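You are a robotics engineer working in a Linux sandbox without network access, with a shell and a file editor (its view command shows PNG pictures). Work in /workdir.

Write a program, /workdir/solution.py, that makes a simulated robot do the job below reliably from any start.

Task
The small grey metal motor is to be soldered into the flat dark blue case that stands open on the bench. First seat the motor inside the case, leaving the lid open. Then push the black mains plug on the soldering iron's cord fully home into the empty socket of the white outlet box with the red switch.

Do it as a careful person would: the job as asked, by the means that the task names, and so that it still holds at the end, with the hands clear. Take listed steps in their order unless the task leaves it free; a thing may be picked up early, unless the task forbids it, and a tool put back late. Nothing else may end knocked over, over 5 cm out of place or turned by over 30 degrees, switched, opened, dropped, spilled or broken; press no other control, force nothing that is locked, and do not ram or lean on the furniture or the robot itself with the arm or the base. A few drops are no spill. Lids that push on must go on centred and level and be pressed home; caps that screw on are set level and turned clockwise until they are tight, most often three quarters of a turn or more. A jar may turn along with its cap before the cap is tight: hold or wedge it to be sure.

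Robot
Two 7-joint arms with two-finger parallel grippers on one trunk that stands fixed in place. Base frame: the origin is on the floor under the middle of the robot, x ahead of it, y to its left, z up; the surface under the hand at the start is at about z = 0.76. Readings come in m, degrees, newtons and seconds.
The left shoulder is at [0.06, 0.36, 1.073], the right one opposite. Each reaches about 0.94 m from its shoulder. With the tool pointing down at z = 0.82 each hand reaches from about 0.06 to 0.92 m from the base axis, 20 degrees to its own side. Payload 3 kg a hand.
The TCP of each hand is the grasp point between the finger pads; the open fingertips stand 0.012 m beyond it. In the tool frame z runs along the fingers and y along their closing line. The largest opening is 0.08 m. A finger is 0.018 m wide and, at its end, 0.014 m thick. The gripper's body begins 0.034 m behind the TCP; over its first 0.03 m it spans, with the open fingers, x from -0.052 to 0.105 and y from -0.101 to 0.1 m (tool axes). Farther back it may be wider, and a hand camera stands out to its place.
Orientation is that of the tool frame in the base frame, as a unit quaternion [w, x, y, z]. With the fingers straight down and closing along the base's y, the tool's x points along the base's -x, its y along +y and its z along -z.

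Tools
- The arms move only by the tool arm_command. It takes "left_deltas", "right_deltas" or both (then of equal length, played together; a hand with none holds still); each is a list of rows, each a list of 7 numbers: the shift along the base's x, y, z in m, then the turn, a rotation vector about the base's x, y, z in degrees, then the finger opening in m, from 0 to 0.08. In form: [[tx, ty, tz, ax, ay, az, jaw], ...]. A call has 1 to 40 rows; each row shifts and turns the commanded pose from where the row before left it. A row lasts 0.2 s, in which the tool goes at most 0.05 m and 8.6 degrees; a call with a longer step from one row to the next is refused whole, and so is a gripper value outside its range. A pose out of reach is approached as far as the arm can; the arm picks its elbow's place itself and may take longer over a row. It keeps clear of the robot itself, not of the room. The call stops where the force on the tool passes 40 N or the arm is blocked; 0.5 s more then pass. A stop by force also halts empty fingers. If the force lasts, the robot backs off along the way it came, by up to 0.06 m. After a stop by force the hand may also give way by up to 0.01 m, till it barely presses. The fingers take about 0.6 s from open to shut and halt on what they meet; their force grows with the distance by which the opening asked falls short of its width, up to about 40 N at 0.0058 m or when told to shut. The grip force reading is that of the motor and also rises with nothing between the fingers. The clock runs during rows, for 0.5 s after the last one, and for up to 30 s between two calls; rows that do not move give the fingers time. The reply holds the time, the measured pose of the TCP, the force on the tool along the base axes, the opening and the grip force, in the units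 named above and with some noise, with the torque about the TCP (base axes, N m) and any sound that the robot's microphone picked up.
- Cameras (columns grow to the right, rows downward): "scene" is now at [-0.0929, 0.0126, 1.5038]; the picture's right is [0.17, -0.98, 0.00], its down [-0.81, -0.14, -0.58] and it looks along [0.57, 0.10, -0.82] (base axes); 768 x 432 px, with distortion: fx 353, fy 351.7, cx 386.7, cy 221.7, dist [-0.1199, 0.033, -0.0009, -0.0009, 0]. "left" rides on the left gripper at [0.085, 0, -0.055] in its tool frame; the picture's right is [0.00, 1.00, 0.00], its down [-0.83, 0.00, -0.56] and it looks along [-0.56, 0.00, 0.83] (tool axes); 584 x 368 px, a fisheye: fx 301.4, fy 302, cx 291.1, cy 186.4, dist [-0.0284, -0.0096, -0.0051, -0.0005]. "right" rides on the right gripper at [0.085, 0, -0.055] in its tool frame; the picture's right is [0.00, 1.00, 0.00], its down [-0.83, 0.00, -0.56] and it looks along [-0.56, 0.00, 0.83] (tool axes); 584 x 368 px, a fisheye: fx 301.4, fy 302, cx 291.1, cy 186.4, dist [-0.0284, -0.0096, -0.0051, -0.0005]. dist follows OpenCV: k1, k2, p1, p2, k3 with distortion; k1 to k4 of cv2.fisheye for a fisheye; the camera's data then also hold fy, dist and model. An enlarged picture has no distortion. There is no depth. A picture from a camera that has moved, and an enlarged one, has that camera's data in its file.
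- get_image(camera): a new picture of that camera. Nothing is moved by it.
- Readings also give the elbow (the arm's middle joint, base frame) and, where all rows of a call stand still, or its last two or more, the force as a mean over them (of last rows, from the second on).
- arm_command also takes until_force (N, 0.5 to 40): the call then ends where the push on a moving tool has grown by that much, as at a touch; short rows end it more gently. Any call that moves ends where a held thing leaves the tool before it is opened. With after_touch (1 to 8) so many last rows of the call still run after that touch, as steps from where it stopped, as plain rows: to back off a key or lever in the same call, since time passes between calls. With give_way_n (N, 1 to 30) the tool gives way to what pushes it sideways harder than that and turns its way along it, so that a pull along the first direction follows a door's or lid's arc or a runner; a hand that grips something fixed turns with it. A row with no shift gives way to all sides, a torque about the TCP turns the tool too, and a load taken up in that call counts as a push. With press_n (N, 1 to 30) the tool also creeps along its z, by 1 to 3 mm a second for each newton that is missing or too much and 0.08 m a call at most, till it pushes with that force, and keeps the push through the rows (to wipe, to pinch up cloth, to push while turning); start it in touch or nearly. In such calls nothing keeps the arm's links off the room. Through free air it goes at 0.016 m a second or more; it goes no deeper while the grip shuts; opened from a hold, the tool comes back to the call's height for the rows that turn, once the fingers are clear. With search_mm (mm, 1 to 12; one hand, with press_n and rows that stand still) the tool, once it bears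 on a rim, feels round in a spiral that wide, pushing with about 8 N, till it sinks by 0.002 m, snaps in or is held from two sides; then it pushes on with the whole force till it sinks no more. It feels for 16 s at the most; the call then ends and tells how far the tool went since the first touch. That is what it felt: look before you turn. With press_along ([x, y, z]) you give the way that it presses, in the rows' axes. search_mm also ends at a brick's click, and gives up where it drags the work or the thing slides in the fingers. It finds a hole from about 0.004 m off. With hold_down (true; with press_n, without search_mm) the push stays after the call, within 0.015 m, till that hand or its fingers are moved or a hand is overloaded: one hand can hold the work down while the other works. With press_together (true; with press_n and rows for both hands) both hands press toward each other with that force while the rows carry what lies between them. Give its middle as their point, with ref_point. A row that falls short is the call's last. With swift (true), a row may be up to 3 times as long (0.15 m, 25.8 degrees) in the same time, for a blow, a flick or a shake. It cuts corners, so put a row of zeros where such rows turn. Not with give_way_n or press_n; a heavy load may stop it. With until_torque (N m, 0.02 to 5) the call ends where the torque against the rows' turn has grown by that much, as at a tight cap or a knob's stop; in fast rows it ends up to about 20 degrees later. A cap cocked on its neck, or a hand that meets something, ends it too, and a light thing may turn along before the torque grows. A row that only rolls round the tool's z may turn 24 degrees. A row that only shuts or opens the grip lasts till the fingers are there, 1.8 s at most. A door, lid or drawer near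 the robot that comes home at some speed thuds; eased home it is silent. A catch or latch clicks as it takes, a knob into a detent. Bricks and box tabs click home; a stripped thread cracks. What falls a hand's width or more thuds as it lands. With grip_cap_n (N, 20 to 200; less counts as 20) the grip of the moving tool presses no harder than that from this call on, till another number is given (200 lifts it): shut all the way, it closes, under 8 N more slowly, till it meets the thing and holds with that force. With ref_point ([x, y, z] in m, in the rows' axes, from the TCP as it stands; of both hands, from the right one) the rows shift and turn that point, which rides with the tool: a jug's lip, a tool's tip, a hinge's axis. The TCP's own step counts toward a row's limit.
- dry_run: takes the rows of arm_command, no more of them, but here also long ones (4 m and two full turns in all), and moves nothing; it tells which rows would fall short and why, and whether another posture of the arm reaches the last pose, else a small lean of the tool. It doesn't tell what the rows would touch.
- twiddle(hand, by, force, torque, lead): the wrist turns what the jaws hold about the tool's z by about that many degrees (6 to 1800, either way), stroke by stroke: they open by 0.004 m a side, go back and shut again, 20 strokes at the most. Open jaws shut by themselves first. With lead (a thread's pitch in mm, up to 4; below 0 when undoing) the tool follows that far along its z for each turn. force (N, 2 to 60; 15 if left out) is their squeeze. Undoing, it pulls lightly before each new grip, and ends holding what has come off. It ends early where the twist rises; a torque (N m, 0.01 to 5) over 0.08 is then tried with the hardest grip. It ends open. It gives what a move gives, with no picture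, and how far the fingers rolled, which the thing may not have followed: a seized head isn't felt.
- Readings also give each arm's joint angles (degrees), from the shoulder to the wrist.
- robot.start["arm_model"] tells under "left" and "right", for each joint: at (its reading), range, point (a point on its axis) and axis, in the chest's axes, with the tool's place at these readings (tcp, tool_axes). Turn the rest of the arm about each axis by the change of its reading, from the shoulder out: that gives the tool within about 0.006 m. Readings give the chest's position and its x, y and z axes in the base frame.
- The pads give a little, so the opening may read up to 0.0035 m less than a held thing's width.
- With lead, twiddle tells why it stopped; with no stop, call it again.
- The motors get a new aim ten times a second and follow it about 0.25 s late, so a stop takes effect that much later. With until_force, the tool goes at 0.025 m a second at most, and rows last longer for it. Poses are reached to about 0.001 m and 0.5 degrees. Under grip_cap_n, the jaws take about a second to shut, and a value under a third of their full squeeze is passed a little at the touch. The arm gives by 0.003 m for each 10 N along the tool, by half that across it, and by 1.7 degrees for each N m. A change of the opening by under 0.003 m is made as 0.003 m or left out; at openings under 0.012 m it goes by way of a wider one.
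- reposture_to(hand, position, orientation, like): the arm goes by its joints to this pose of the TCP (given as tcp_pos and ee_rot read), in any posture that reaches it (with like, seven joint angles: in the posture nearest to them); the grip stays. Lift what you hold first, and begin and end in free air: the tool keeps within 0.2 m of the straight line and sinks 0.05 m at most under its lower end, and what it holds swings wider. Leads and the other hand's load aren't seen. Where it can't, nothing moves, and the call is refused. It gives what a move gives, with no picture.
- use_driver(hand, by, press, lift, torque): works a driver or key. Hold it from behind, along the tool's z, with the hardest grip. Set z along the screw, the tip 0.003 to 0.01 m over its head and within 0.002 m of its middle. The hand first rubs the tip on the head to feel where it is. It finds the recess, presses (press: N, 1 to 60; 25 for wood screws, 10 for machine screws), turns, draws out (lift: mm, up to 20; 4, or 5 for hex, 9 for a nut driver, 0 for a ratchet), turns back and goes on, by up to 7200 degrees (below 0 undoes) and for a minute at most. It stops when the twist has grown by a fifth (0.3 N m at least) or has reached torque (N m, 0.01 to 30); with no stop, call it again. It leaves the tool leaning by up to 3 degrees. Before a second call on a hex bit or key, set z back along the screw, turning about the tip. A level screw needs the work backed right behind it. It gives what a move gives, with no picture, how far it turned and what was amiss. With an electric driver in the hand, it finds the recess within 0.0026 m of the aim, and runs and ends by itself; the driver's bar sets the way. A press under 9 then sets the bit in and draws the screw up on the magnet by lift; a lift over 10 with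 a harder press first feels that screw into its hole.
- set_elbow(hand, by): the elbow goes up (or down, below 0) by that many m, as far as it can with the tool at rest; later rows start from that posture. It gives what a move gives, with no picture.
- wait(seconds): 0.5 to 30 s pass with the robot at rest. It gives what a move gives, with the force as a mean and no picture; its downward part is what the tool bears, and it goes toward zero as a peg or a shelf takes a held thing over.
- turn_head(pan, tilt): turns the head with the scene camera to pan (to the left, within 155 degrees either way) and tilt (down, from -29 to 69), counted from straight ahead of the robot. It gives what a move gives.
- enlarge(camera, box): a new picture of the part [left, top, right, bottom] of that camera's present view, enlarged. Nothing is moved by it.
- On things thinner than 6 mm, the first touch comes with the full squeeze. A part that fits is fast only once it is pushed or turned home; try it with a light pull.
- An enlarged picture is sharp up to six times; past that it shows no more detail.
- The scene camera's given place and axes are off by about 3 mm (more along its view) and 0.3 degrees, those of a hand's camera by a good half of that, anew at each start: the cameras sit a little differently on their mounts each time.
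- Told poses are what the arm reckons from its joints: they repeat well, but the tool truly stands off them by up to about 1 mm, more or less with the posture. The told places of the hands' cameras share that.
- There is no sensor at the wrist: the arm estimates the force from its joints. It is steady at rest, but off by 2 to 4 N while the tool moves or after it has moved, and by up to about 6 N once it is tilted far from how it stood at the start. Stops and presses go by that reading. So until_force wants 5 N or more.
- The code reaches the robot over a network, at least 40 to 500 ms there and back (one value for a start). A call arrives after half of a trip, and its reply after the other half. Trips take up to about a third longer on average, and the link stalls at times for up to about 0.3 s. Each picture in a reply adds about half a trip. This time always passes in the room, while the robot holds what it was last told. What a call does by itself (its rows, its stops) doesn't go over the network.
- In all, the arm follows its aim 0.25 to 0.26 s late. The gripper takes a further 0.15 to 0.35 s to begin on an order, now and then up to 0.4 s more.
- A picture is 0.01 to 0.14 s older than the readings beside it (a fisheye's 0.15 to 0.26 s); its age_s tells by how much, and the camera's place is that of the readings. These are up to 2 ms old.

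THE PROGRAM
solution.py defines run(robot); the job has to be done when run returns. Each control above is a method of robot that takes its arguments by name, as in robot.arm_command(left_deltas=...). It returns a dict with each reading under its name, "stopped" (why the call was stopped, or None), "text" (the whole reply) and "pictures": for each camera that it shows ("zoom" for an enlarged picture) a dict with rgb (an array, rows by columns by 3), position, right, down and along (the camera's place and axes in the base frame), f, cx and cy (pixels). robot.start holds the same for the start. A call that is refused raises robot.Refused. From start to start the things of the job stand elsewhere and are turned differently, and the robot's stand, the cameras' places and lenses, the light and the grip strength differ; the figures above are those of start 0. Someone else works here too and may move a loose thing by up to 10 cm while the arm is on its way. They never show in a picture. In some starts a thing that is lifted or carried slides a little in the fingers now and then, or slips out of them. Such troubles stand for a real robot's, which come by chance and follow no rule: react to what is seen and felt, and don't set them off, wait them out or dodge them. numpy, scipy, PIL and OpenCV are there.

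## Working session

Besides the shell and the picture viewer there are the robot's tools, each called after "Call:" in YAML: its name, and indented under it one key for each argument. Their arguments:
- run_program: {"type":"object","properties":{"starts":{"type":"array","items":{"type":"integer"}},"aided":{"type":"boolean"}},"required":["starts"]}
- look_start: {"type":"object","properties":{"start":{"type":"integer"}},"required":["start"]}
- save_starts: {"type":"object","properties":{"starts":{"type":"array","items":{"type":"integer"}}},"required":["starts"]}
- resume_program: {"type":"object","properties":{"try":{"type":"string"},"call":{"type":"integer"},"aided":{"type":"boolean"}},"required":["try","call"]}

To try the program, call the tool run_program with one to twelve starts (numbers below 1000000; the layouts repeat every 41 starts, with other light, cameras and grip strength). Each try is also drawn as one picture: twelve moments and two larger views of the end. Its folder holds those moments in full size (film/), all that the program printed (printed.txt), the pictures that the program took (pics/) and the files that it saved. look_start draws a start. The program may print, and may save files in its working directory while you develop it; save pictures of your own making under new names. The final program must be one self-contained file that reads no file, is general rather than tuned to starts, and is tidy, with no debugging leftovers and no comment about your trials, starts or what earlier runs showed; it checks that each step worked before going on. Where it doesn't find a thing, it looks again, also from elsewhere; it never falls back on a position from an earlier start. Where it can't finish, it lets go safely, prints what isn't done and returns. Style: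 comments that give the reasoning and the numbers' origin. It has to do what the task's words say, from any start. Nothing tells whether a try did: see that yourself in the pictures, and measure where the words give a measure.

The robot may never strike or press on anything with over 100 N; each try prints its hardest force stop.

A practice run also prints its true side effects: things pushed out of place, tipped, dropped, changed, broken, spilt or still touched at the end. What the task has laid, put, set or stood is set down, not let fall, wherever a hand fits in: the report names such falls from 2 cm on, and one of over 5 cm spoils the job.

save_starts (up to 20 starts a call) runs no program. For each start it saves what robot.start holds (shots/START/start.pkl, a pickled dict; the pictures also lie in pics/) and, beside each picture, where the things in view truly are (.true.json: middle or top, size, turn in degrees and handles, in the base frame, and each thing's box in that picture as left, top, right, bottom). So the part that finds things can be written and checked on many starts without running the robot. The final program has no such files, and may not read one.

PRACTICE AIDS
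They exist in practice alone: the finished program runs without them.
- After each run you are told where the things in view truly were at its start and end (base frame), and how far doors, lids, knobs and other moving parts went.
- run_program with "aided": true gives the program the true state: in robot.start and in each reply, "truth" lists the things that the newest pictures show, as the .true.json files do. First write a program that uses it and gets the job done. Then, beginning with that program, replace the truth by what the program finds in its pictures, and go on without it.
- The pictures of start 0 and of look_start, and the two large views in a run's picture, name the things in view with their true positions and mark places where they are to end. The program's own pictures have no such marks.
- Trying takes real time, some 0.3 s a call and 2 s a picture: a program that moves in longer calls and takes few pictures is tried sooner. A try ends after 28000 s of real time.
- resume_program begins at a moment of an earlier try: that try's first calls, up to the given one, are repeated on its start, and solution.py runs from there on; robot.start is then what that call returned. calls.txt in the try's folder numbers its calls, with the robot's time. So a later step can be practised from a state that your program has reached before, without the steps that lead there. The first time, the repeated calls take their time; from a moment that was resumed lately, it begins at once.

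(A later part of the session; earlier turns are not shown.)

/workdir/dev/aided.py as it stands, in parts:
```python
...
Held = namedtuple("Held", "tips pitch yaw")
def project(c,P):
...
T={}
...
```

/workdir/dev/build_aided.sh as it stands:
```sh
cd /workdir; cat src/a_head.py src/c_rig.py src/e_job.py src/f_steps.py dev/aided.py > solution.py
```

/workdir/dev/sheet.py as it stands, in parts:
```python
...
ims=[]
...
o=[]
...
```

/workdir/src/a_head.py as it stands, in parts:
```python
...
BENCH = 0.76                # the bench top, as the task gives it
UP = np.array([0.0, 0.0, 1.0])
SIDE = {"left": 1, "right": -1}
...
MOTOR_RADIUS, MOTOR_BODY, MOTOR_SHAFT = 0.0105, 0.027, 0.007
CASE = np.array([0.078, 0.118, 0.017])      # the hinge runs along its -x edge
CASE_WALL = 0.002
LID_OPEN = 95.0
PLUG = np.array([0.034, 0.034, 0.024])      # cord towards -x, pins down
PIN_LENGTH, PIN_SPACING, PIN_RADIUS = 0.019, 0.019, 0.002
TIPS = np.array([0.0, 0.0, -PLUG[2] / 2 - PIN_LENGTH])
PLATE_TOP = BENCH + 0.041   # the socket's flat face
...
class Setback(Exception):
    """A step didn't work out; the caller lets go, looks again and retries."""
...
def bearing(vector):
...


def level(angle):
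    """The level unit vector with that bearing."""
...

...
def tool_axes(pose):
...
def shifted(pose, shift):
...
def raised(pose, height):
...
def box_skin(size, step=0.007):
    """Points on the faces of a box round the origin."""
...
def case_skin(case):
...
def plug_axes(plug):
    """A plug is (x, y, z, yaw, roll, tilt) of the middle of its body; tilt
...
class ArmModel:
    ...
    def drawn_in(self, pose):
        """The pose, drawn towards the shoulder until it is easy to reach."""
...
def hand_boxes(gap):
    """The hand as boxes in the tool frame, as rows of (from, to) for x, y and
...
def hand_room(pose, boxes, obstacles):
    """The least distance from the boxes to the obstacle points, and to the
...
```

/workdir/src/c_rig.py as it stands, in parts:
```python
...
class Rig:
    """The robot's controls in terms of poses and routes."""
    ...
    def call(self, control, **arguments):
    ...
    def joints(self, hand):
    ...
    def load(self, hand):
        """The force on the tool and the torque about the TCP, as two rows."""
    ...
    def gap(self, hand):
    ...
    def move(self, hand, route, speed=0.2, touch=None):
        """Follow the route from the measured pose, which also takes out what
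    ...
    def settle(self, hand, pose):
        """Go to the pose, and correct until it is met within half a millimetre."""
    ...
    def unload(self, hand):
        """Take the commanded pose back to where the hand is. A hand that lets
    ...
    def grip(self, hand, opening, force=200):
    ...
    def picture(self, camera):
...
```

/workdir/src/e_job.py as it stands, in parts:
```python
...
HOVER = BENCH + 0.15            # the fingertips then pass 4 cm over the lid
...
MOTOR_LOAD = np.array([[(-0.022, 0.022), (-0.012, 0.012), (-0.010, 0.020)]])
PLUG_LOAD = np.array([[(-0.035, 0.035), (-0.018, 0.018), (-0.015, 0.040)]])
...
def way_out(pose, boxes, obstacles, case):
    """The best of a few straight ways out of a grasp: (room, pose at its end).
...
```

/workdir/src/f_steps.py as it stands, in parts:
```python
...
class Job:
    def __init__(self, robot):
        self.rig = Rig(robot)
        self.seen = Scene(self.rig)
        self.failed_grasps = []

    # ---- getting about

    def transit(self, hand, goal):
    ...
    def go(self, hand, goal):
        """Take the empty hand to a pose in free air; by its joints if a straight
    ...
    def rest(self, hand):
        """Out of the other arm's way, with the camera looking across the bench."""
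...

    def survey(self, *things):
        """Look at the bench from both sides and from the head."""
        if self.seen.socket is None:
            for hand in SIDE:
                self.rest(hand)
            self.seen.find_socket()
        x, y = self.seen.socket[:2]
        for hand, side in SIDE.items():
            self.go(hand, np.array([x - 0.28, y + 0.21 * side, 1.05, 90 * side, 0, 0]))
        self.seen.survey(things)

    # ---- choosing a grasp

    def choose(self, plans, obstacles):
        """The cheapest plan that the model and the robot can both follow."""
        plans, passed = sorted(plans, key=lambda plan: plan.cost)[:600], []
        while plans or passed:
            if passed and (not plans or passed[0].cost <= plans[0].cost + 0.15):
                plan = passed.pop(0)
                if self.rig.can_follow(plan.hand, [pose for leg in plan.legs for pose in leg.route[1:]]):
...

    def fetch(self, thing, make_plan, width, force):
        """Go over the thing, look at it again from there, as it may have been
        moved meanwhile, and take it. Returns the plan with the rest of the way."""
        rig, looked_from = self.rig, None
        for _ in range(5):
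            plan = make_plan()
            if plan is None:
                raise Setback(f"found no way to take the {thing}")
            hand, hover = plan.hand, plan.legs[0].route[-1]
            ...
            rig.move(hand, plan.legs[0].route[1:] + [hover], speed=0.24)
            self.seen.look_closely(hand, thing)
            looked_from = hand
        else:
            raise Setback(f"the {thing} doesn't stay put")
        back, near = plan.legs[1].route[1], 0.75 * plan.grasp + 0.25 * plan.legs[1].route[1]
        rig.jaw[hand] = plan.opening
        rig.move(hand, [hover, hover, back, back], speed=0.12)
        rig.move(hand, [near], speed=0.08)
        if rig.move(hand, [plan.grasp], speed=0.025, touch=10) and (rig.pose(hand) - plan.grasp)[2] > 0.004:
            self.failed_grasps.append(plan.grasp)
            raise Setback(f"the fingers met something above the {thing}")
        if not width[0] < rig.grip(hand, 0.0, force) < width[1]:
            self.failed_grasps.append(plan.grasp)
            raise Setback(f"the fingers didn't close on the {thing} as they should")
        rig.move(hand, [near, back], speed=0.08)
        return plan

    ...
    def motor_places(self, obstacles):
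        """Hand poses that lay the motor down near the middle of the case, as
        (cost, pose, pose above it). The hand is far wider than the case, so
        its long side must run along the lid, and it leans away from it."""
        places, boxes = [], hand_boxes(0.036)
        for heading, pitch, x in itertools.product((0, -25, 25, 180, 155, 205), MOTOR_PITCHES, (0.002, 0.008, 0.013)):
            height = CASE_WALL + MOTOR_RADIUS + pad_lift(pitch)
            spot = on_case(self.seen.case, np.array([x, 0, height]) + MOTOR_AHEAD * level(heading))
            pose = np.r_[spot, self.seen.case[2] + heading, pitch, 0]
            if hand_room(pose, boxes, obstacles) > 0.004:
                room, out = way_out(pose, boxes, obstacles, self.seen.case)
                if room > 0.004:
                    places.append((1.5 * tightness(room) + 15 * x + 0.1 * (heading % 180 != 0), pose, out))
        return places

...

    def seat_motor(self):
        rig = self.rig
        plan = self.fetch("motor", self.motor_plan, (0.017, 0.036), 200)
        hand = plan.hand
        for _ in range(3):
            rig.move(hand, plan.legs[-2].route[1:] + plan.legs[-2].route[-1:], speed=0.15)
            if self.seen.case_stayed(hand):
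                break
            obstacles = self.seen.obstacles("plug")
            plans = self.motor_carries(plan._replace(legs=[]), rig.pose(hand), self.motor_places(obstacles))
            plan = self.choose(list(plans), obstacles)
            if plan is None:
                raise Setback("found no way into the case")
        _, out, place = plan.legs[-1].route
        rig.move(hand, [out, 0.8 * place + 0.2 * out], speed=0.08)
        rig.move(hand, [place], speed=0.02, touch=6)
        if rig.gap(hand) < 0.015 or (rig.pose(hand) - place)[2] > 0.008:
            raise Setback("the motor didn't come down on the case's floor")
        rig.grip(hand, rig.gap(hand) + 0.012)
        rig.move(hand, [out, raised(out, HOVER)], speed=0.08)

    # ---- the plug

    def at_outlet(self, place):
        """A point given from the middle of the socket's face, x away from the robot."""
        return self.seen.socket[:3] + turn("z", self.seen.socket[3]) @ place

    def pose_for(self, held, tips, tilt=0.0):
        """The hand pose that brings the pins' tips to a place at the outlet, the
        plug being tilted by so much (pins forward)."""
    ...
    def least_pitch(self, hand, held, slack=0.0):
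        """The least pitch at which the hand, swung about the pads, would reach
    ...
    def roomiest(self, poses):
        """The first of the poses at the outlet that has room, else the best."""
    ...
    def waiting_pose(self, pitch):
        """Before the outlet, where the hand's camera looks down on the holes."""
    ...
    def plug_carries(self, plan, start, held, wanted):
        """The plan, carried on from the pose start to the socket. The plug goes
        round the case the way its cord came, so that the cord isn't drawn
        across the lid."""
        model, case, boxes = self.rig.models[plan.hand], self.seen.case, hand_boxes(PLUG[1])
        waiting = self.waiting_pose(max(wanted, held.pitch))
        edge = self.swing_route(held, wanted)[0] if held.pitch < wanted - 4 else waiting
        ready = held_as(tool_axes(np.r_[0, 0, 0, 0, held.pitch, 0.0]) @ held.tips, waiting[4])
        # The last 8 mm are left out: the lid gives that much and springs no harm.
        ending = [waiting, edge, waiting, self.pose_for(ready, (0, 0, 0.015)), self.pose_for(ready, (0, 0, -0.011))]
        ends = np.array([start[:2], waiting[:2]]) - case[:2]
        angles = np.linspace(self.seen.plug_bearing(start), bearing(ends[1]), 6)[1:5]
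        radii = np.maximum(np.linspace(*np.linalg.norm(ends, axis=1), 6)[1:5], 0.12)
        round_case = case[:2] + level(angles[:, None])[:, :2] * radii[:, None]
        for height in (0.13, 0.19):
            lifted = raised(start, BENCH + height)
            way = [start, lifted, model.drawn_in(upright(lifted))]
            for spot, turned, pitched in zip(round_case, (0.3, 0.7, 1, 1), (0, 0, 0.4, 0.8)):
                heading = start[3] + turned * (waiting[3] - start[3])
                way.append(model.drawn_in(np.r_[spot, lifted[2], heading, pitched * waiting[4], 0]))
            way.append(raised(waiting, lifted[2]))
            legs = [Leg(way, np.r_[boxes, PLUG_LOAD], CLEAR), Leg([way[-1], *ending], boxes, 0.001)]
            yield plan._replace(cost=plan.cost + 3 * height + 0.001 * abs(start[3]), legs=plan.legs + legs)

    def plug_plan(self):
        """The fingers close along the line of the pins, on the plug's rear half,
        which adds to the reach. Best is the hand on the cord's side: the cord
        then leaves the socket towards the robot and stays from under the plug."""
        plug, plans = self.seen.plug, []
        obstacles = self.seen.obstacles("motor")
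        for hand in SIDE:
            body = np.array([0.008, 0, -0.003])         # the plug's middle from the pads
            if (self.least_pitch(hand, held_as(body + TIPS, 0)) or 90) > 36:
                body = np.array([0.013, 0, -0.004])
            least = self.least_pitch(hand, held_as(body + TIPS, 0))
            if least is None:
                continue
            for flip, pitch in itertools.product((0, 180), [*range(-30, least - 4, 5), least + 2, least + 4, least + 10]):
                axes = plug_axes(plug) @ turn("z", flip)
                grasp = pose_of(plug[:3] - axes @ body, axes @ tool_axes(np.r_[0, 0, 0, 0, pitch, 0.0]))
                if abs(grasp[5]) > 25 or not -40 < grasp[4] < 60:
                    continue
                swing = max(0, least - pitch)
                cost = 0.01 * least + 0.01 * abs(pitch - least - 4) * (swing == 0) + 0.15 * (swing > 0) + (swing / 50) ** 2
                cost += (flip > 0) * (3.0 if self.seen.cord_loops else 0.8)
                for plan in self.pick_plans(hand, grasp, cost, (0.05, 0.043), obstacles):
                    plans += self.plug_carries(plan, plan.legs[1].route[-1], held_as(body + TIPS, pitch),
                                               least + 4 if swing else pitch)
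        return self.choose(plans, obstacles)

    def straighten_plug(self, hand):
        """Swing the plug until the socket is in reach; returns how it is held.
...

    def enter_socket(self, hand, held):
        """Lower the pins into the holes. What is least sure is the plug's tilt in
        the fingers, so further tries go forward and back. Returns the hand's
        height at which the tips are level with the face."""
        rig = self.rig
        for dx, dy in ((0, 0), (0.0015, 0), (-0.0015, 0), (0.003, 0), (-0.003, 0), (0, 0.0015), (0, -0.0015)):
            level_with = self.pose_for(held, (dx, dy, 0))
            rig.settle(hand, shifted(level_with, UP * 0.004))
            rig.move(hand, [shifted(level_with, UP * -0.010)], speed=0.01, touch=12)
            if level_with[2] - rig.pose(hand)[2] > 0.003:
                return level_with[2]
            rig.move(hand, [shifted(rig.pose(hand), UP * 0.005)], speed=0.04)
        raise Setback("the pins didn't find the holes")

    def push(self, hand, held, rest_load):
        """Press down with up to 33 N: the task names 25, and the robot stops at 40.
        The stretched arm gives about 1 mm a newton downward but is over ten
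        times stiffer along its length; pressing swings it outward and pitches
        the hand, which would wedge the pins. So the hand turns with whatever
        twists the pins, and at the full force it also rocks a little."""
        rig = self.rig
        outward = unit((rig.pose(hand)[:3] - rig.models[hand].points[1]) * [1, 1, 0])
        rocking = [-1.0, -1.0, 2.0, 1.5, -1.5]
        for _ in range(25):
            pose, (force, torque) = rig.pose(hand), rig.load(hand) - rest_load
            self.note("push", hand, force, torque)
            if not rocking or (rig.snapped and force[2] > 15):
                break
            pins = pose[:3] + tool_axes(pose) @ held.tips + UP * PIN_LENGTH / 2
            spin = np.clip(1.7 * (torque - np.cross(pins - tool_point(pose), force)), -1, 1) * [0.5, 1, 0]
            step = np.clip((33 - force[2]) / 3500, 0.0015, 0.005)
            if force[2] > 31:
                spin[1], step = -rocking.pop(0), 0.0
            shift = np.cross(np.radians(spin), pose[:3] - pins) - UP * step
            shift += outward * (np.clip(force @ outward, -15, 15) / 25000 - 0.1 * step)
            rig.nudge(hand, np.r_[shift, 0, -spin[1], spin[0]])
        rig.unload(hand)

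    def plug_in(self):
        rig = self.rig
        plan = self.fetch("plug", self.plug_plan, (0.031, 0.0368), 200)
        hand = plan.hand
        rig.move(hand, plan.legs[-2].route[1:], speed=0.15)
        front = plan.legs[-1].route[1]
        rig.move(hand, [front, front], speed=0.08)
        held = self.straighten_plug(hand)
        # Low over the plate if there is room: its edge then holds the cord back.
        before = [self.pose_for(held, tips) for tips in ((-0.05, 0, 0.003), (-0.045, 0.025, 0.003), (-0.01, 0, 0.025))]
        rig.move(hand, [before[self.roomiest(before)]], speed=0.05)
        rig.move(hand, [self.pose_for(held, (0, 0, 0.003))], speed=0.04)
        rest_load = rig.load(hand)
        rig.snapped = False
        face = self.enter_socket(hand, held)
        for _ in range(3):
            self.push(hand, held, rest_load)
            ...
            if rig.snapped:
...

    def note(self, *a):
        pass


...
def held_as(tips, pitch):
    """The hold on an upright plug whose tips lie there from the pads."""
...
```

View /tmp/a.png

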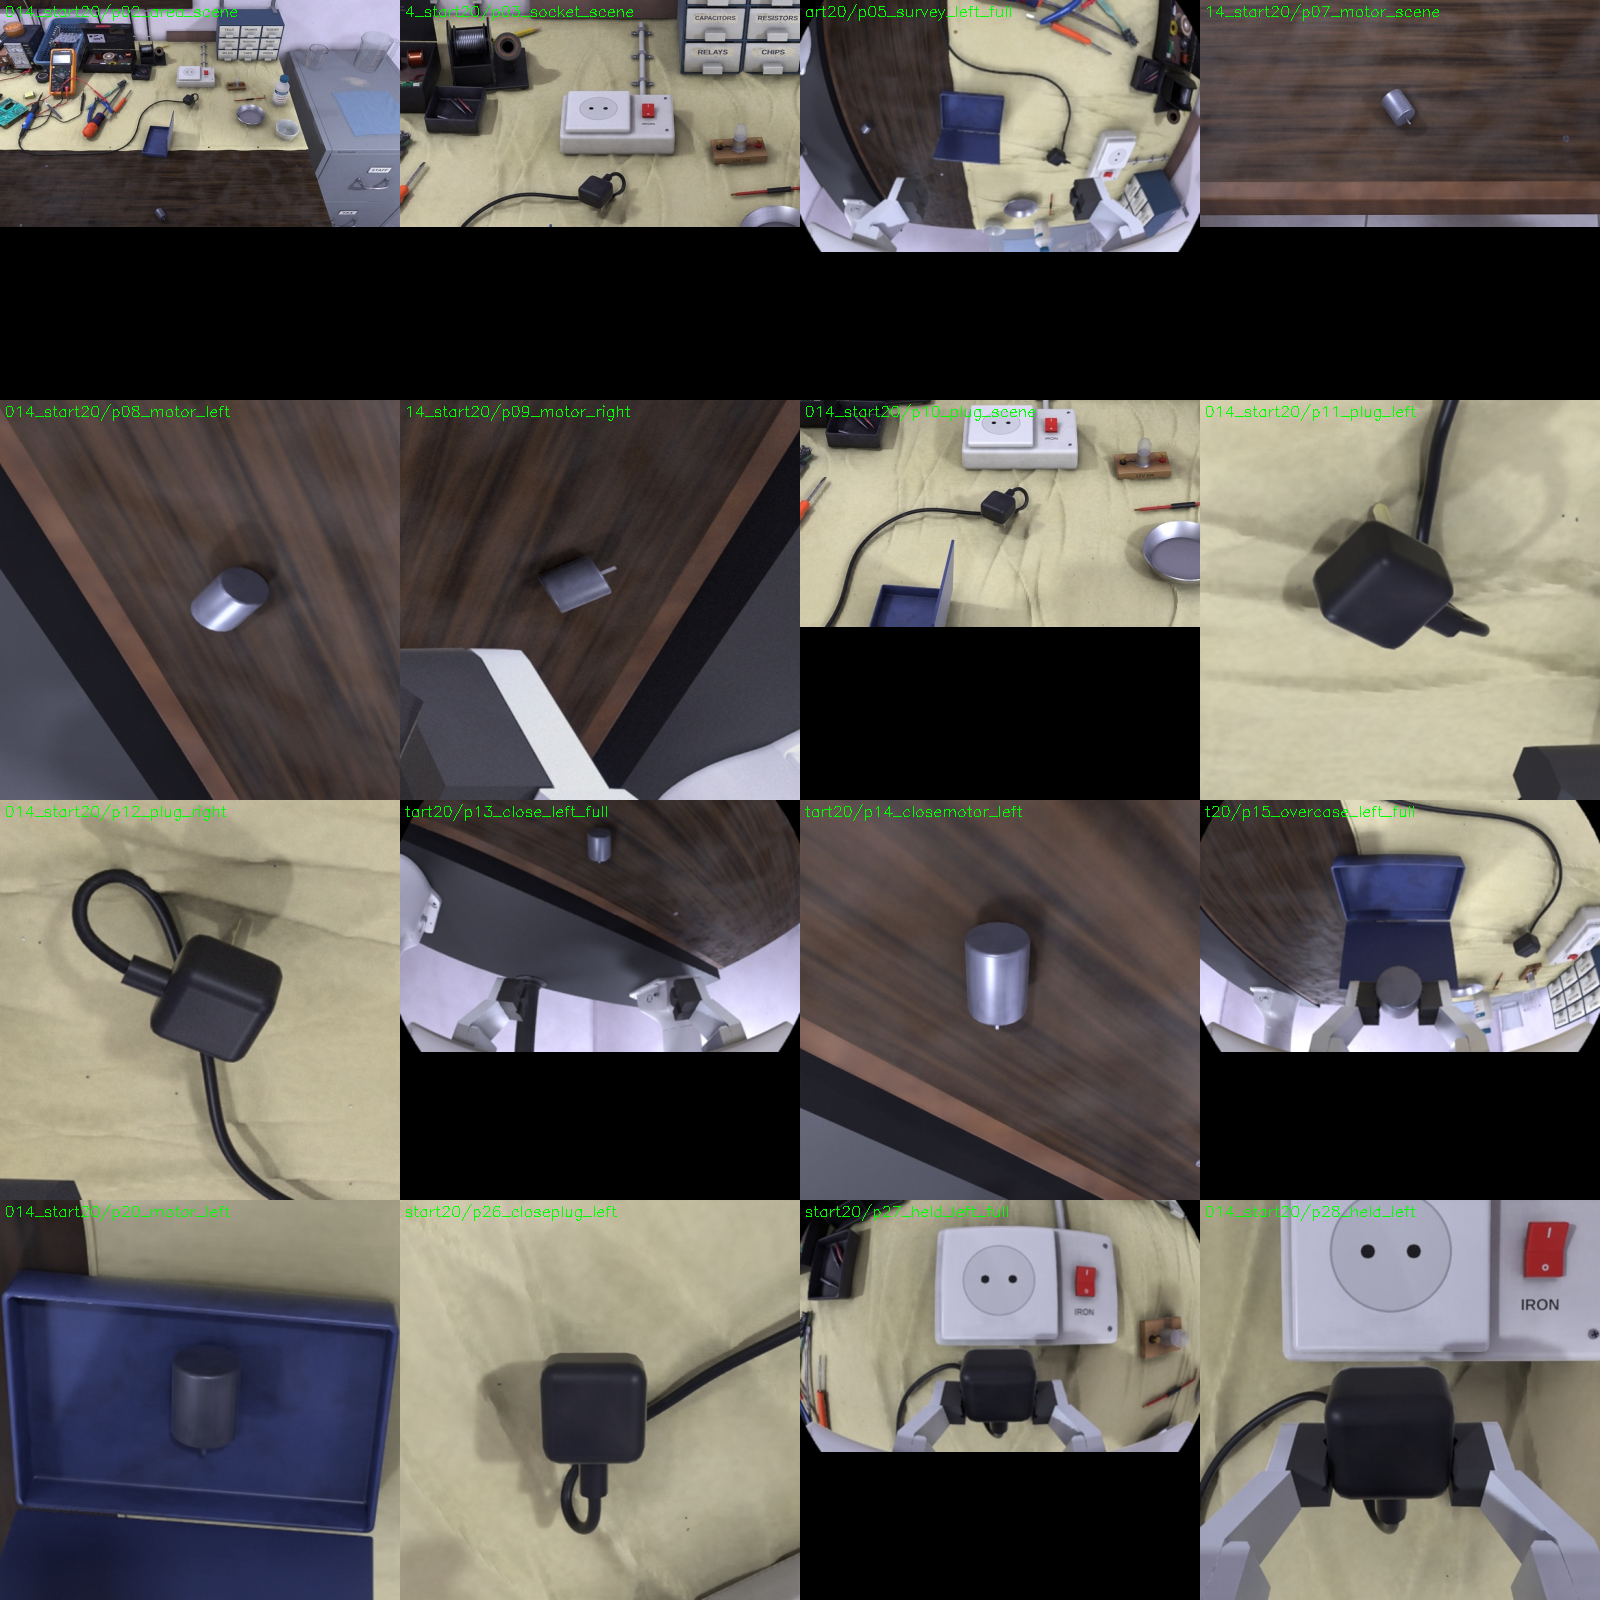

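```bash
cd /workdir && python3 dev/sheet.py /tmp/a.png 3 520 runs/014_start0/p0[456]*.jpg runs/014_start23/p0[456]*.jpg runs/014_start1/p0[456]*.jpg
```

```text
(no output)
```

View /tmp/a.png

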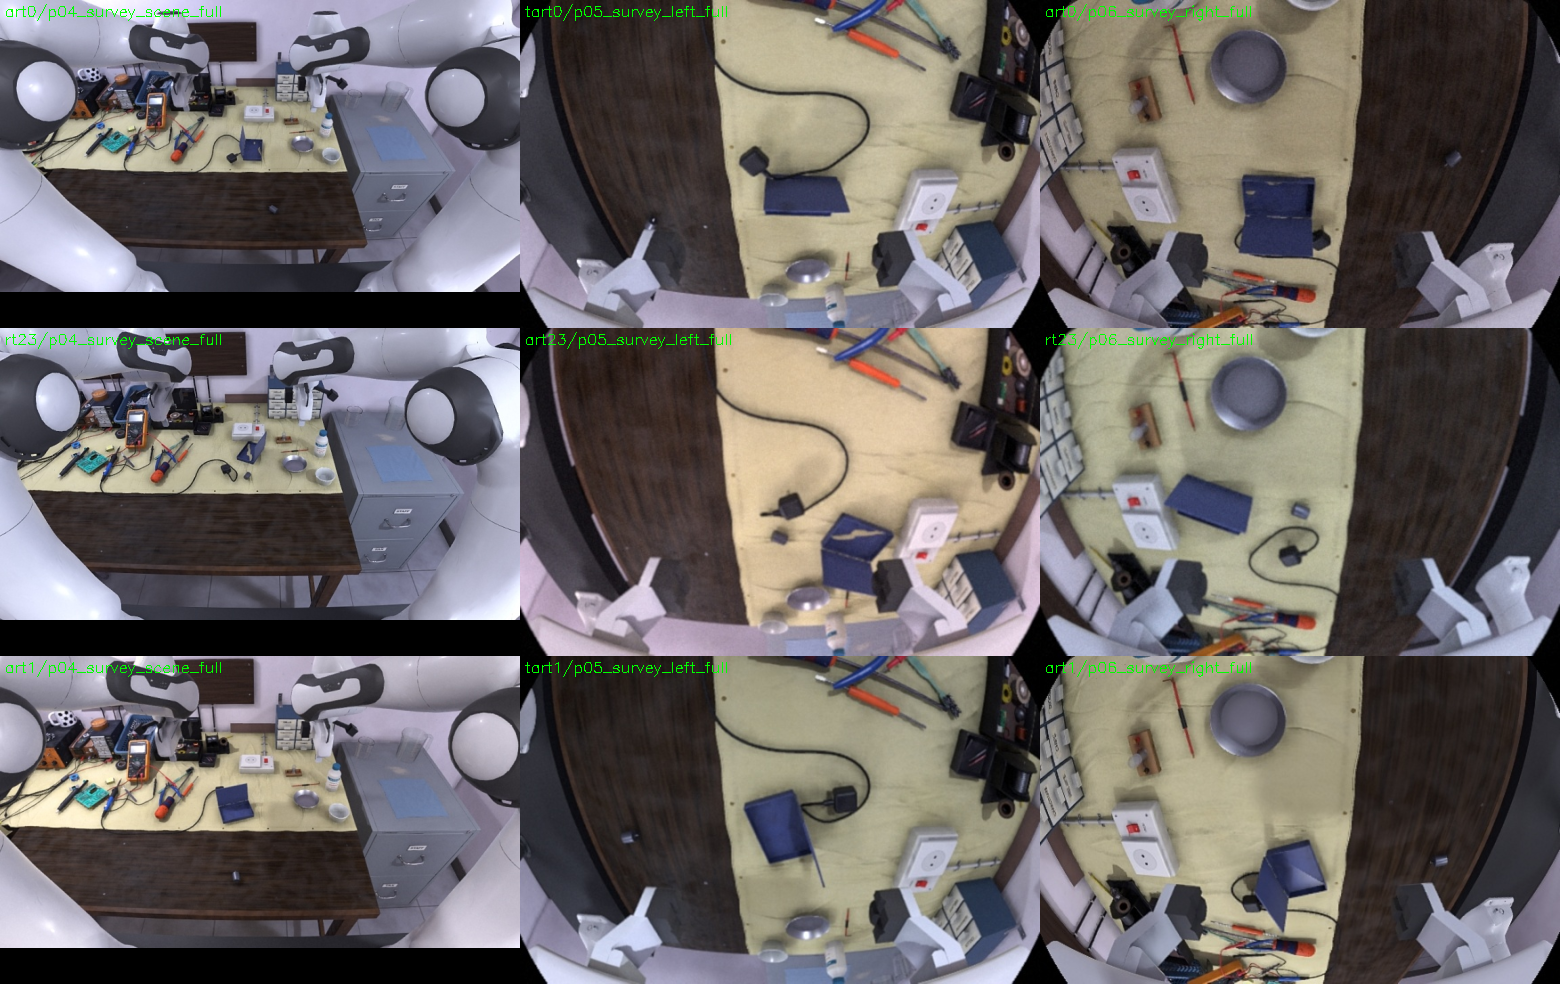

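```bash
cd /workdir && python3 - <<'E'
p='src/a_head.py'; s=open(p).read()
s=s.replace("CASE_WALL = 0.002\n","CASE_WALL, CASE_FLOOR = 0.002, 0.0045\n")
open(p,'w').write(s)
p='src/f_steps.py'; s=open(p).read()
s=s.replace("        self.failed_grasps = []\n","        self.failed_grasps = []\n        self.carried = None     # the load boxes of what a hand holds in the air\n        self.motor_laid = self.plug_pushed = False\n")
a=s.index("    def survey("); b=s.index("    # ---- choosing a grasp")
s=s[:a]+'''    def survey(self):
        """Look at the bench from both sides and from the head."""
        if self.seen.socket is None:
            for hand in SIDE:
                self.rest(hand)
            self.seen.find_socket()
        x, y = self.seen.socket[:2]
        for hand, side in SIDE.items():
            self.go(hand, np.array([x - 0.28, y + 0.21 * side, 1.05, 90 * side, 0, 0]))
        self.seen.survey()

    def withdraw(self, hand):
        """Let go, opening only so far as to be free, and leave the bench."""
        rig = self.rig
        rig.unload(hand)
        if rig.jaw[hand] == 0:
            rig.grip(hand, rig.gap(hand) + 0.013)
        self.carried = None
        pose = rig.pose(hand)
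        if pose[2] < HOVER - 0.025:
            _, out = way_out(pose, hand_boxes(rig.jaw[hand]), case_skin(self.seen.case), self.seen.case)
            out = shifted(out, (rig.models[hand].drawn_in(out) - out)[:3] * 0.5)
            rig.move(hand, [0.8 * pose + 0.2 * np.r_[pose[:2], out[2:]], out,
                            rig.models[hand].drawn_in(raised(out, HOVER))], speed=0.08)

    def set_down(self, hand):
        """Lower what the hand holds onto the nearest free part of the bench."""
        rig, pose = self.rig, self.rig.pose(hand)
        boxes, obstacles = np.r_[hand_boxes(0.05), self.carried], self.seen.obstacles("cord")
        spots = [rig.models[hand].drawn_in(np.r_[pose[0] + dx, pose[1] + dy, BENCH + 0.01, pose[3:]])
                 for dx, dy in itertools.product(np.arange(-0.18, 0.1, 0.03), repeat=2)]
        spot = max((spot for spot in spots if spot[0] > 0.33), key=lambda spot: min(
            hand_room(raised(spot, BENCH + z), boxes, obstacles) for z in (0.035, 0.07, 0.1))
            - 0.05 * np.linalg.norm((spot - pose)[:2]))
        high = [rig.models[hand].drawn_in(raised(end, HOVER - 0.02)) for end in (pose, spot)]
        rig.move(hand, [shifted(pose, UP * 0.02), *high, raised(spot, BENCH + 0.05)], speed=0.1)
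        rig.move(hand, [spot], speed=0.02, touch=6)

    def let_go(self):
        """After a setback: leave nothing in the hands and the hands in free air."""
        for hand in SIDE:
            if self.carried is not None and self.rig.jaw[hand] == 0 and self.rig.gap(hand) > 0.008:
                self.rig.unload(hand)
                self.set_down(hand)
                self.withdraw(hand)
        for hand in SIDE:
            self.withdraw(hand)

'''+s[b:]
s=s.replace('def fetch(self, thing, make_plan, width, force):','def fetch(self, thing, make_plan, width, load):')
s=s.replace('''        rig.move(hand, [near], speed=0.08)
        if rig.move(hand, [plan.grasp]''','''        rig.move(hand, [near, near], speed=0.08)
        self.seen.confirm(hand, thing, "case")
        if rig.move(hand, [plan.grasp]''')
s=s.replace("rig.grip(hand, 0.0, force) < width[1]","rig.grip(hand, 0.0) < width[1]")
s=s.replace('''        rig.move(hand, [near, back], speed=0.08)
''','''        self.carried = load
        rig.move(hand, [near, back], speed=0.08)
''')
s=s.replace("height = CASE_WALL + MOTOR_RADIUS","height = CASE_FLOOR + MOTOR_RADIUS")
a=s.index("    def seat_motor("); b=s.index("    # ---- the plug")
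s=s[:a]+'''    def seat_motor(self):
        rig = self.rig
        plan = self.fetch("motor", self.motor_plan, (0.017, 0.036), MOTOR_LOAD)
        hand, (above, out, place) = plan.hand, plan.legs[-1].route
        rig.move(hand, plan.legs[-2].route[1:] + [above], speed=0.15)
        for stop in ([out, 0.25 * place + 0.75 * out], [0.8 * place + 0.2 * out]):
            self.seen.confirm(hand, "case")
            rig.move(hand, stop + stop[-1:], speed=0.08)
        self.seen.confirm(hand, "case")
        rig.move(hand, [shifted(place, UP * -0.002)], speed=0.02, touch=6)
        if rig.gap(hand) < 0.015 or (rig.pose(hand) - place)[2] > 0.008:
            raise Setback("the motor didn't come down on the case's floor")
        rig.grip(hand, rig.gap(hand) + 0.012)
        self.carried, self.motor_laid = None, True
        rig.move(hand, [out, raised(out, HOVER)], speed=0.08)

'''+s[b:]
s=s.replace("        # The last 8 mm are left out: the lid gives that much and springs no harm.\n","")
s=s.replace("[*range(-30, least - 4, 5), least + 2, least + 4, least + 10]","[*range(-30, least - 4, 5), least + 2, least + 4, *range(least + 10, 62, 7)]")
a=s.index("    def enter_socket("); b=s.index("    def push(")
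s=s[:a]+'''    def enter_socket(self, hand, held):
        """Lower the pins into the holes. What is least sure is the plug's tilt in
        the fingers, so further tries go forward and back. Returns the load that
        the arm reads in free air, or None if the pins found no hole."""
        rig = self.rig
        # Low over the plate if there is room: its edge then holds the cord back.
        before = [self.pose_for(held, tips) for tips in ((-0.05, 0, 0.004), (-0.045, 0.025, 0.004), (-0.01, 0, 0.025))]
        rig.move(hand, [before[self.roomiest(before)], self.pose_for(held, (0, 0, 0.004))], speed=0.04)
        for dx, dy in ((0, 0), (0.0015, 0), (-0.0015, 0), (0.003, 0), (-0.003, 0)):
            level_with = self.pose_for(held, (dx, dy, 0))
            rig.settle(hand, shifted(level_with, UP * 0.004))
            rest_load = rig.load(hand)
            rig.move(hand, [shifted(level_with, UP * -0.010)], speed=0.01, touch=12)
            self.note("enter", hand, dx, level_with[2] - rig.pose(hand)[2])
            if level_with[2] - rig.pose(hand)[2] > 0.003:
                return rest_load
            rig.move(hand, [shifted(rig.pose(hand), UP * 0.005)], speed=0.04)
        return None

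'''+s[b:]
a=s.index("    def plug_in("); b=s.index("    def note(")
s=s[:a]+'''    def press_home(self, hand, held, rest_load):
        """Push until the plug snaps in. One that jams is let go of: it then
        stands up in the holes by itself, and is taken anew."""
        rig = self.rig
        for _ in range(3):
            self.push(hand, held, rest_load)
            self.note("pushed", hand, rig.snapped)
            if rig.snapped:
                return True
            rig.grip(hand, PLUG[1] + 0.006)
            depth = self.seen.plug_depth(hand)
            held = self.best_hold(hand)
            rig.settle(hand, self.pose_for(held, (0, 0, -depth)))
            rig.grip(hand, 0.0)
        return depth > PIN_LENGTH - 0.0015

    def best_hold(self, hand):
        """The hold nearest to the plug's middle that reaches the socket."""
        for behind in (0.003, 0.008, 0.013):
            tips = np.array([behind, 0, -0.004]) + TIPS
            least = self.least_pitch(hand, held_as(tips, 0))
            if least is not None and least < 40:
                break
        return held_as(tips, max((least or 52) + 4, min(self.rig.pose(hand)[4], 45)))

    def plug_in(self):
        rig = self.rig
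        plan = self.fetch("plug", self.plug_plan, (0.031, 0.0368), PLUG_LOAD)
        hand, waiting = plan.hand, plan.legs[-1].route[1]
        rig.move(hand, plan.legs[-2].route[1:] + plan.legs[-2].route[-1:], speed=0.15)
        self.seen.confirm(hand, "case")
        for _ in range(3):
            rig.move(hand, [raised(waiting, rig.pose(hand)[2]), waiting, waiting], speed=0.06)
            held = self.straighten_plug(hand)
            waiting = self.waiting_pose(held.pitch)
            rig.snapped = False
            rest_load = self.enter_socket(hand, held)
            if rest_load is not None:
                self.carried = None
                if self.press_home(hand, held, rest_load):
                    self.plug_pushed = True
                    return self.withdraw(hand)
                # Something, most likely the cord, lies under the plug.
                self.carried = PLUG_LOAD
                rig.move(hand, [shifted(rig.pose(hand), UP * 0.025)], speed=0.02)
        raise Setback("the plug didn't go home")

    # ---- the whole

    def undone(self):
        """What the last survey shows is left to do."""
        seen = self.seen
        return [what for what, done in (
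            ("the motor isn't seated in the case", self.motor_laid and seen.motor_in_case()),
            ("the plug isn't home in the socket", self.plug_pushed and seen.plug_in_socket())) if not done]

    def work(self):
        """Each round looks at the bench and takes the first step that is left."""
        left = ["the bench hasn't been seen"]
        for rounds_left in range(9, -1, -1):
            try:
                self.let_go()
                self.survey()
                left = self.undone()
                if not left or not rounds_left:
                    break
                self.seat_motor() if "motor" in left[0] else self.plug_in()
            except Setback as setback:
                print(f"Setback: {setback}")
        print("Not done: " + "; ".join(left) if left else "Done.")

'''+s[b:]
open(p,'w').write(s)

p='dev/aided.py'; s=open(p).read()
a=s.index("T={}"); 
s=s[:a]+'''T={}; LOG=open('log.txt','w')
def log(*a): print(*a,file=LOG,flush=True)
def brief(n):
    t=T.get(n); return t and (t['centre'],t.get('yaw'),t.get('tilt'))
_call=Rig.call
def _c(self,control,**kw):
    r=_call(self,control,**kw); self.ncalls=getattr(self,'ncalls',0)+1
    for t in r.get('truth',[]) or []: T[t['name']]=t
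    tx=r['text']
    if control in('arm_command','reposture_to'):
        h=kw.get('hand') or ('left' if 'left_deltas' in kw else 'right')
        log(self.ncalls,r['clock'],h[0],self.pose(h)[:3].round(4),self.pose(h)[3:].round(1),self.load(h)[0],self.gap(h),'M',brief('small motor'),'P',brief('soldering iron plug'),'C',brief('flat bit case')[:2],T.get('bit case lid',{}).get('now'),(r['stopped'] or '')[:40])
    if control!='dry_run' and ((r['stopped'] and 'as much as' not in r['stopped']) or 'leant' in tx or 'out of reach' in tx or 'thud' in tx):
        log('!!',self.ncalls,control,[l[:150] for l in tx.split('\\n') if not l.startswith(('left_','right_','chest','head','clock')) and 'joints allow' not in l])
    return r
Rig.call=_c
LOOPS={(.696,.156),(.752,.159),(.714,.081),(.705,-.01),(.688,-.067),(.718,.007),(.73,.04),(.654,.091),(.672,.144),(.577,.163),(.619,.047)}
class Scene:
    def __init__(s,rig):
        s.rig=rig; s.socket=None; s.n=0; s.shots={}; s.pads=None
        for t in rig.robot.start['truth']: T[t['name']]=t
    def keep(s,name,pic):
        s.n+=1; d=dict(pic); d['truth']=dict(T); d['poses']={h:s.rig.pose(h) for h in SIDE}; d['gaps']={h:s.rig.gap(h) for h in SIDE}; d['joints']={h:s.rig.joints(h) for h in SIDE}; d['jaw']=dict(s.rig.jaw)
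        pickle.dump(d,open(f'p{s.n:03d}_{name}.pkl','wb')); cv2.imwrite(f'p{s.n:03d}_{name}.jpg',pic['rgb'][...,::-1])
    def full(s,cam,name):
        s.shots[cam]=s.rig.picture(cam); s.keep(f'{name}_{cam}_full',s.shots[cam])
    def zoom(s,cam,P,radius,name):
        c=s.shots[cam]; u,v=project(c,np.array(P))[0]; H,W=c['rgb'].shape[:2]
        half=min(max(c['f']*radius/np.linalg.norm(P-c['position']),40),H/2-1); u=np.clip(u,half,W-half-1); v=np.clip(v,half,H-half-1)
        z=s.rig.call('enlarge',camera=cam,box=[int(u-half),int(v-half),int(u+half),int(v+half)])['pictures']['zoom']; s.keep(f'{name}_{cam}',z)
    def update(s):
        c=T['flat bit case']; s.case=np.r_[c['centre'][:2],c['yaw'],T.get('bit case lid',{}).get('now',95.)]
        m=T['small motor']; s.motor=np.r_[np.array(m['centre'])-level(m['yaw'])*.0035+[0,0,.0005],m['yaw']]
        t=T['soldering iron plug']; tilt=-t['tilt'] if t['tilt']>20 else 0
        s.plug=np.r_[t['centre'],t['yaw']+90,0,tilt]; s.plug[:3]+=plug_axes(s.plug)[:,2]*.0095
    def find_socket(s):
        s.rig.call('turn_head',pan=0,tilt=46); s.full('scene','first')
        s.socket=np.r_[T['socket']['centre'][:2],PLATE_TOP,0]; s.zoom('scene',np.array([.7,0,.76]),.4,'area'); s.zoom('scene',s.socket[:3],.06,'socket')
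        s.cord_loops=tuple(T['soldering iron plug']['centre'][:2]) in LOOPS; s.front=tuple(T['soldering iron plug']['centre'][:2])==(.66,-.068)
    def survey(s):
        for cam in('scene','left','right'): s.full(cam,'survey')
        s.update(); s.zoom('scene',s.socket[:3]-[.33,0,.04],.33,'area')
        for t in ('motor','plug'):
            for cam in('scene','left','right'): s.zoom(cam,getattr(s,t)[:3],.06,t)
    def look_closely(s,hand,thing):
        s.full(hand,'close'+thing); s.update(); s.zoom(hand,getattr(s,thing)[:3],.06,'close'+thing)
    def confirm(s,hand,*things):
        old={t:getattr(s,t) for t in ('case','motor','plug')}; s.full(hand,'confirm'+things[0]); s.update()
        for t in things:
            if np.abs(old[t]-getattr(s,t))[:2].max()>.004: raise Setback(t+' moved')
    def motor_in_case(s): return np.linalg.norm(s.motor[:2]-s.case[:2])<.04
    def plug_in_socket(s): return np.linalg.norm(s.plug[:2]-s.socket[:2])<.004
    def obstacles(s,*soft):
        P=[case_skin(s.case),s.socket[:3]+[0,-.027,-.026]+box_skin(np.array([.09,.146,.03]),.01)]
        if 'plug' in soft: P.append(s.plug[:3]+box_skin(PLUG)@plug_axes(s.plug).T)
        return np.concatenate(P)
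    def plug_bearing(s,p):
        b=bearing(p[:2]-s.case[:2]); return b+360 if b<-135 or (b<0 and s.front) else b
    def plug_depth(s,hand):
        s.full(hand,'depth'); s.zoom(hand,s.socket[:3]+UP*.02,.045,'depth'); return .8225-T['soldering iron plug']['centre'][2]
    def held_plug(s,hand):
        s.full(hand,'held'); pose=s.rig.pose(hand); s.zoom(hand,pose[:3]+[.005,0,0],.04,'held'); s.zoom(hand,s.socket[:3],.03,'holes'); t=T['soldering iron plug']
        other='left' if hand=='right' else 'right'; k=SIDE[other]
        J.go(other,s.rig.models[other].drawn_in(np.r_[pose[0]+.01,pose[1]+.27*k,1.0,90*k,0,0])); s.full(other,'side'); s.zoom(other,pose[:3],.06,'side')
        c=np.array(t['centre']); want=J.plan_pads
        tilt=min((t['tilt'],-t['tilt']),key=lambda a:np.linalg.norm(plug_axes(np.r_[c,0,0,a]).T@(pose[:3]-c)-want)+.0001*abs(a-J.expect(pose)))
        pl=np.r_[c,0,0,tilt]; tips=c-plug_axes(pl)[:,2]*.0215
        log('held',t['centre'],t['yaw'],tilt,'hand',pose.round(3)); print('held',round(pose[4]-tilt),end='; ')
        return Held(tool_axes(pose).T@(tips-pose[:3]),pose[4]-tilt,0.)
def _note(s,what,hand,*a):
    log('  ',what,*[np.round(x,4) for x in a])
    if what=='pushed': print(what,T['soldering iron plug']['centre'][2],a[0],end='; ')
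Job.note=_note
_choose=Job.choose
def _ch(s,plans,obs):
    t=time.time(); p=_choose(s,plans,obs)
    log('plan',len(plans),f'{time.time()-t:.0f}s',p and f'{p.hand} {p.cost:.2f} {p.opening} {p.grasp[3:5].round()} {p.legs[-1].route[-1][3:5].round()} {p.legs[-2].route[-1][2]:.2f}')
    if p:
        ax=plug_axes(s.seen.plug); c=s.seen.plug[:3]-ax[:,2]*.0095; v=ax.T@(p.grasp[:3]-c); s.plan_pads=np.array([-abs(v[0]),0,v[2]]); s.exp=p.grasp[4]
    return p
Job.choose=_ch
_sw=Job.swing_route
def _s(s,held,wanted):
    s.last_sw=min(held.pitch+25,wanted); return _sw(s,held,wanted)
Job.swing_route=_s
Job.expect=lambda s,pose: pose[4]-(s.exp if not any('held' in l for l in open('log.txt')) else s.last_sw if hasattr(s,'last_sw') else s.exp)
def run(robot):
    global J
    J=Job(robot); J.work()
'''
open(p,'w').write(s)
E
sh dev/build_aided.sh; cd /tmp && python3 /workdir/dev/mock.py 0 1 24 | paste - -; cat /tmp/log.txt | grep plan
```

```text
0    1    24    	
plan 1566 0s right 0.53 0.04 [-128.  -20.] [-93. -20.] 0.89
plan 88 0s left 1.62 0.05 [-50.  32.] [ 0. 32.] 0.89
plan 1162 0s left 0.66 0.04 [191. -10.] [198. -20.] 0.89
plan 40 0s left 1.92 0.05 [ 10. -20.] [ 0. 32.] 0.89
plan 336 0s left 1.05 0.04 [-49. -10.] [-31. -10.] 0.89
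plan 96 0s left 1.34 0.05 [184.  30.] [ 0. 48.] 0.89
```

```bash
cd /workdir && sed -i 's/\[0.8 \* pose + 0.2 \* np.r_\[pose\[:2\], out\[2:\]\], out,/[0.7 * pose + 0.3 * np.r_[pose[:2], out[2:]], out,/' src/f_steps.py && sh dev/build_aided.sh && df -h . | tail -1
```

```text
/dev/vda        252G  2.0G   80G   3% /
```

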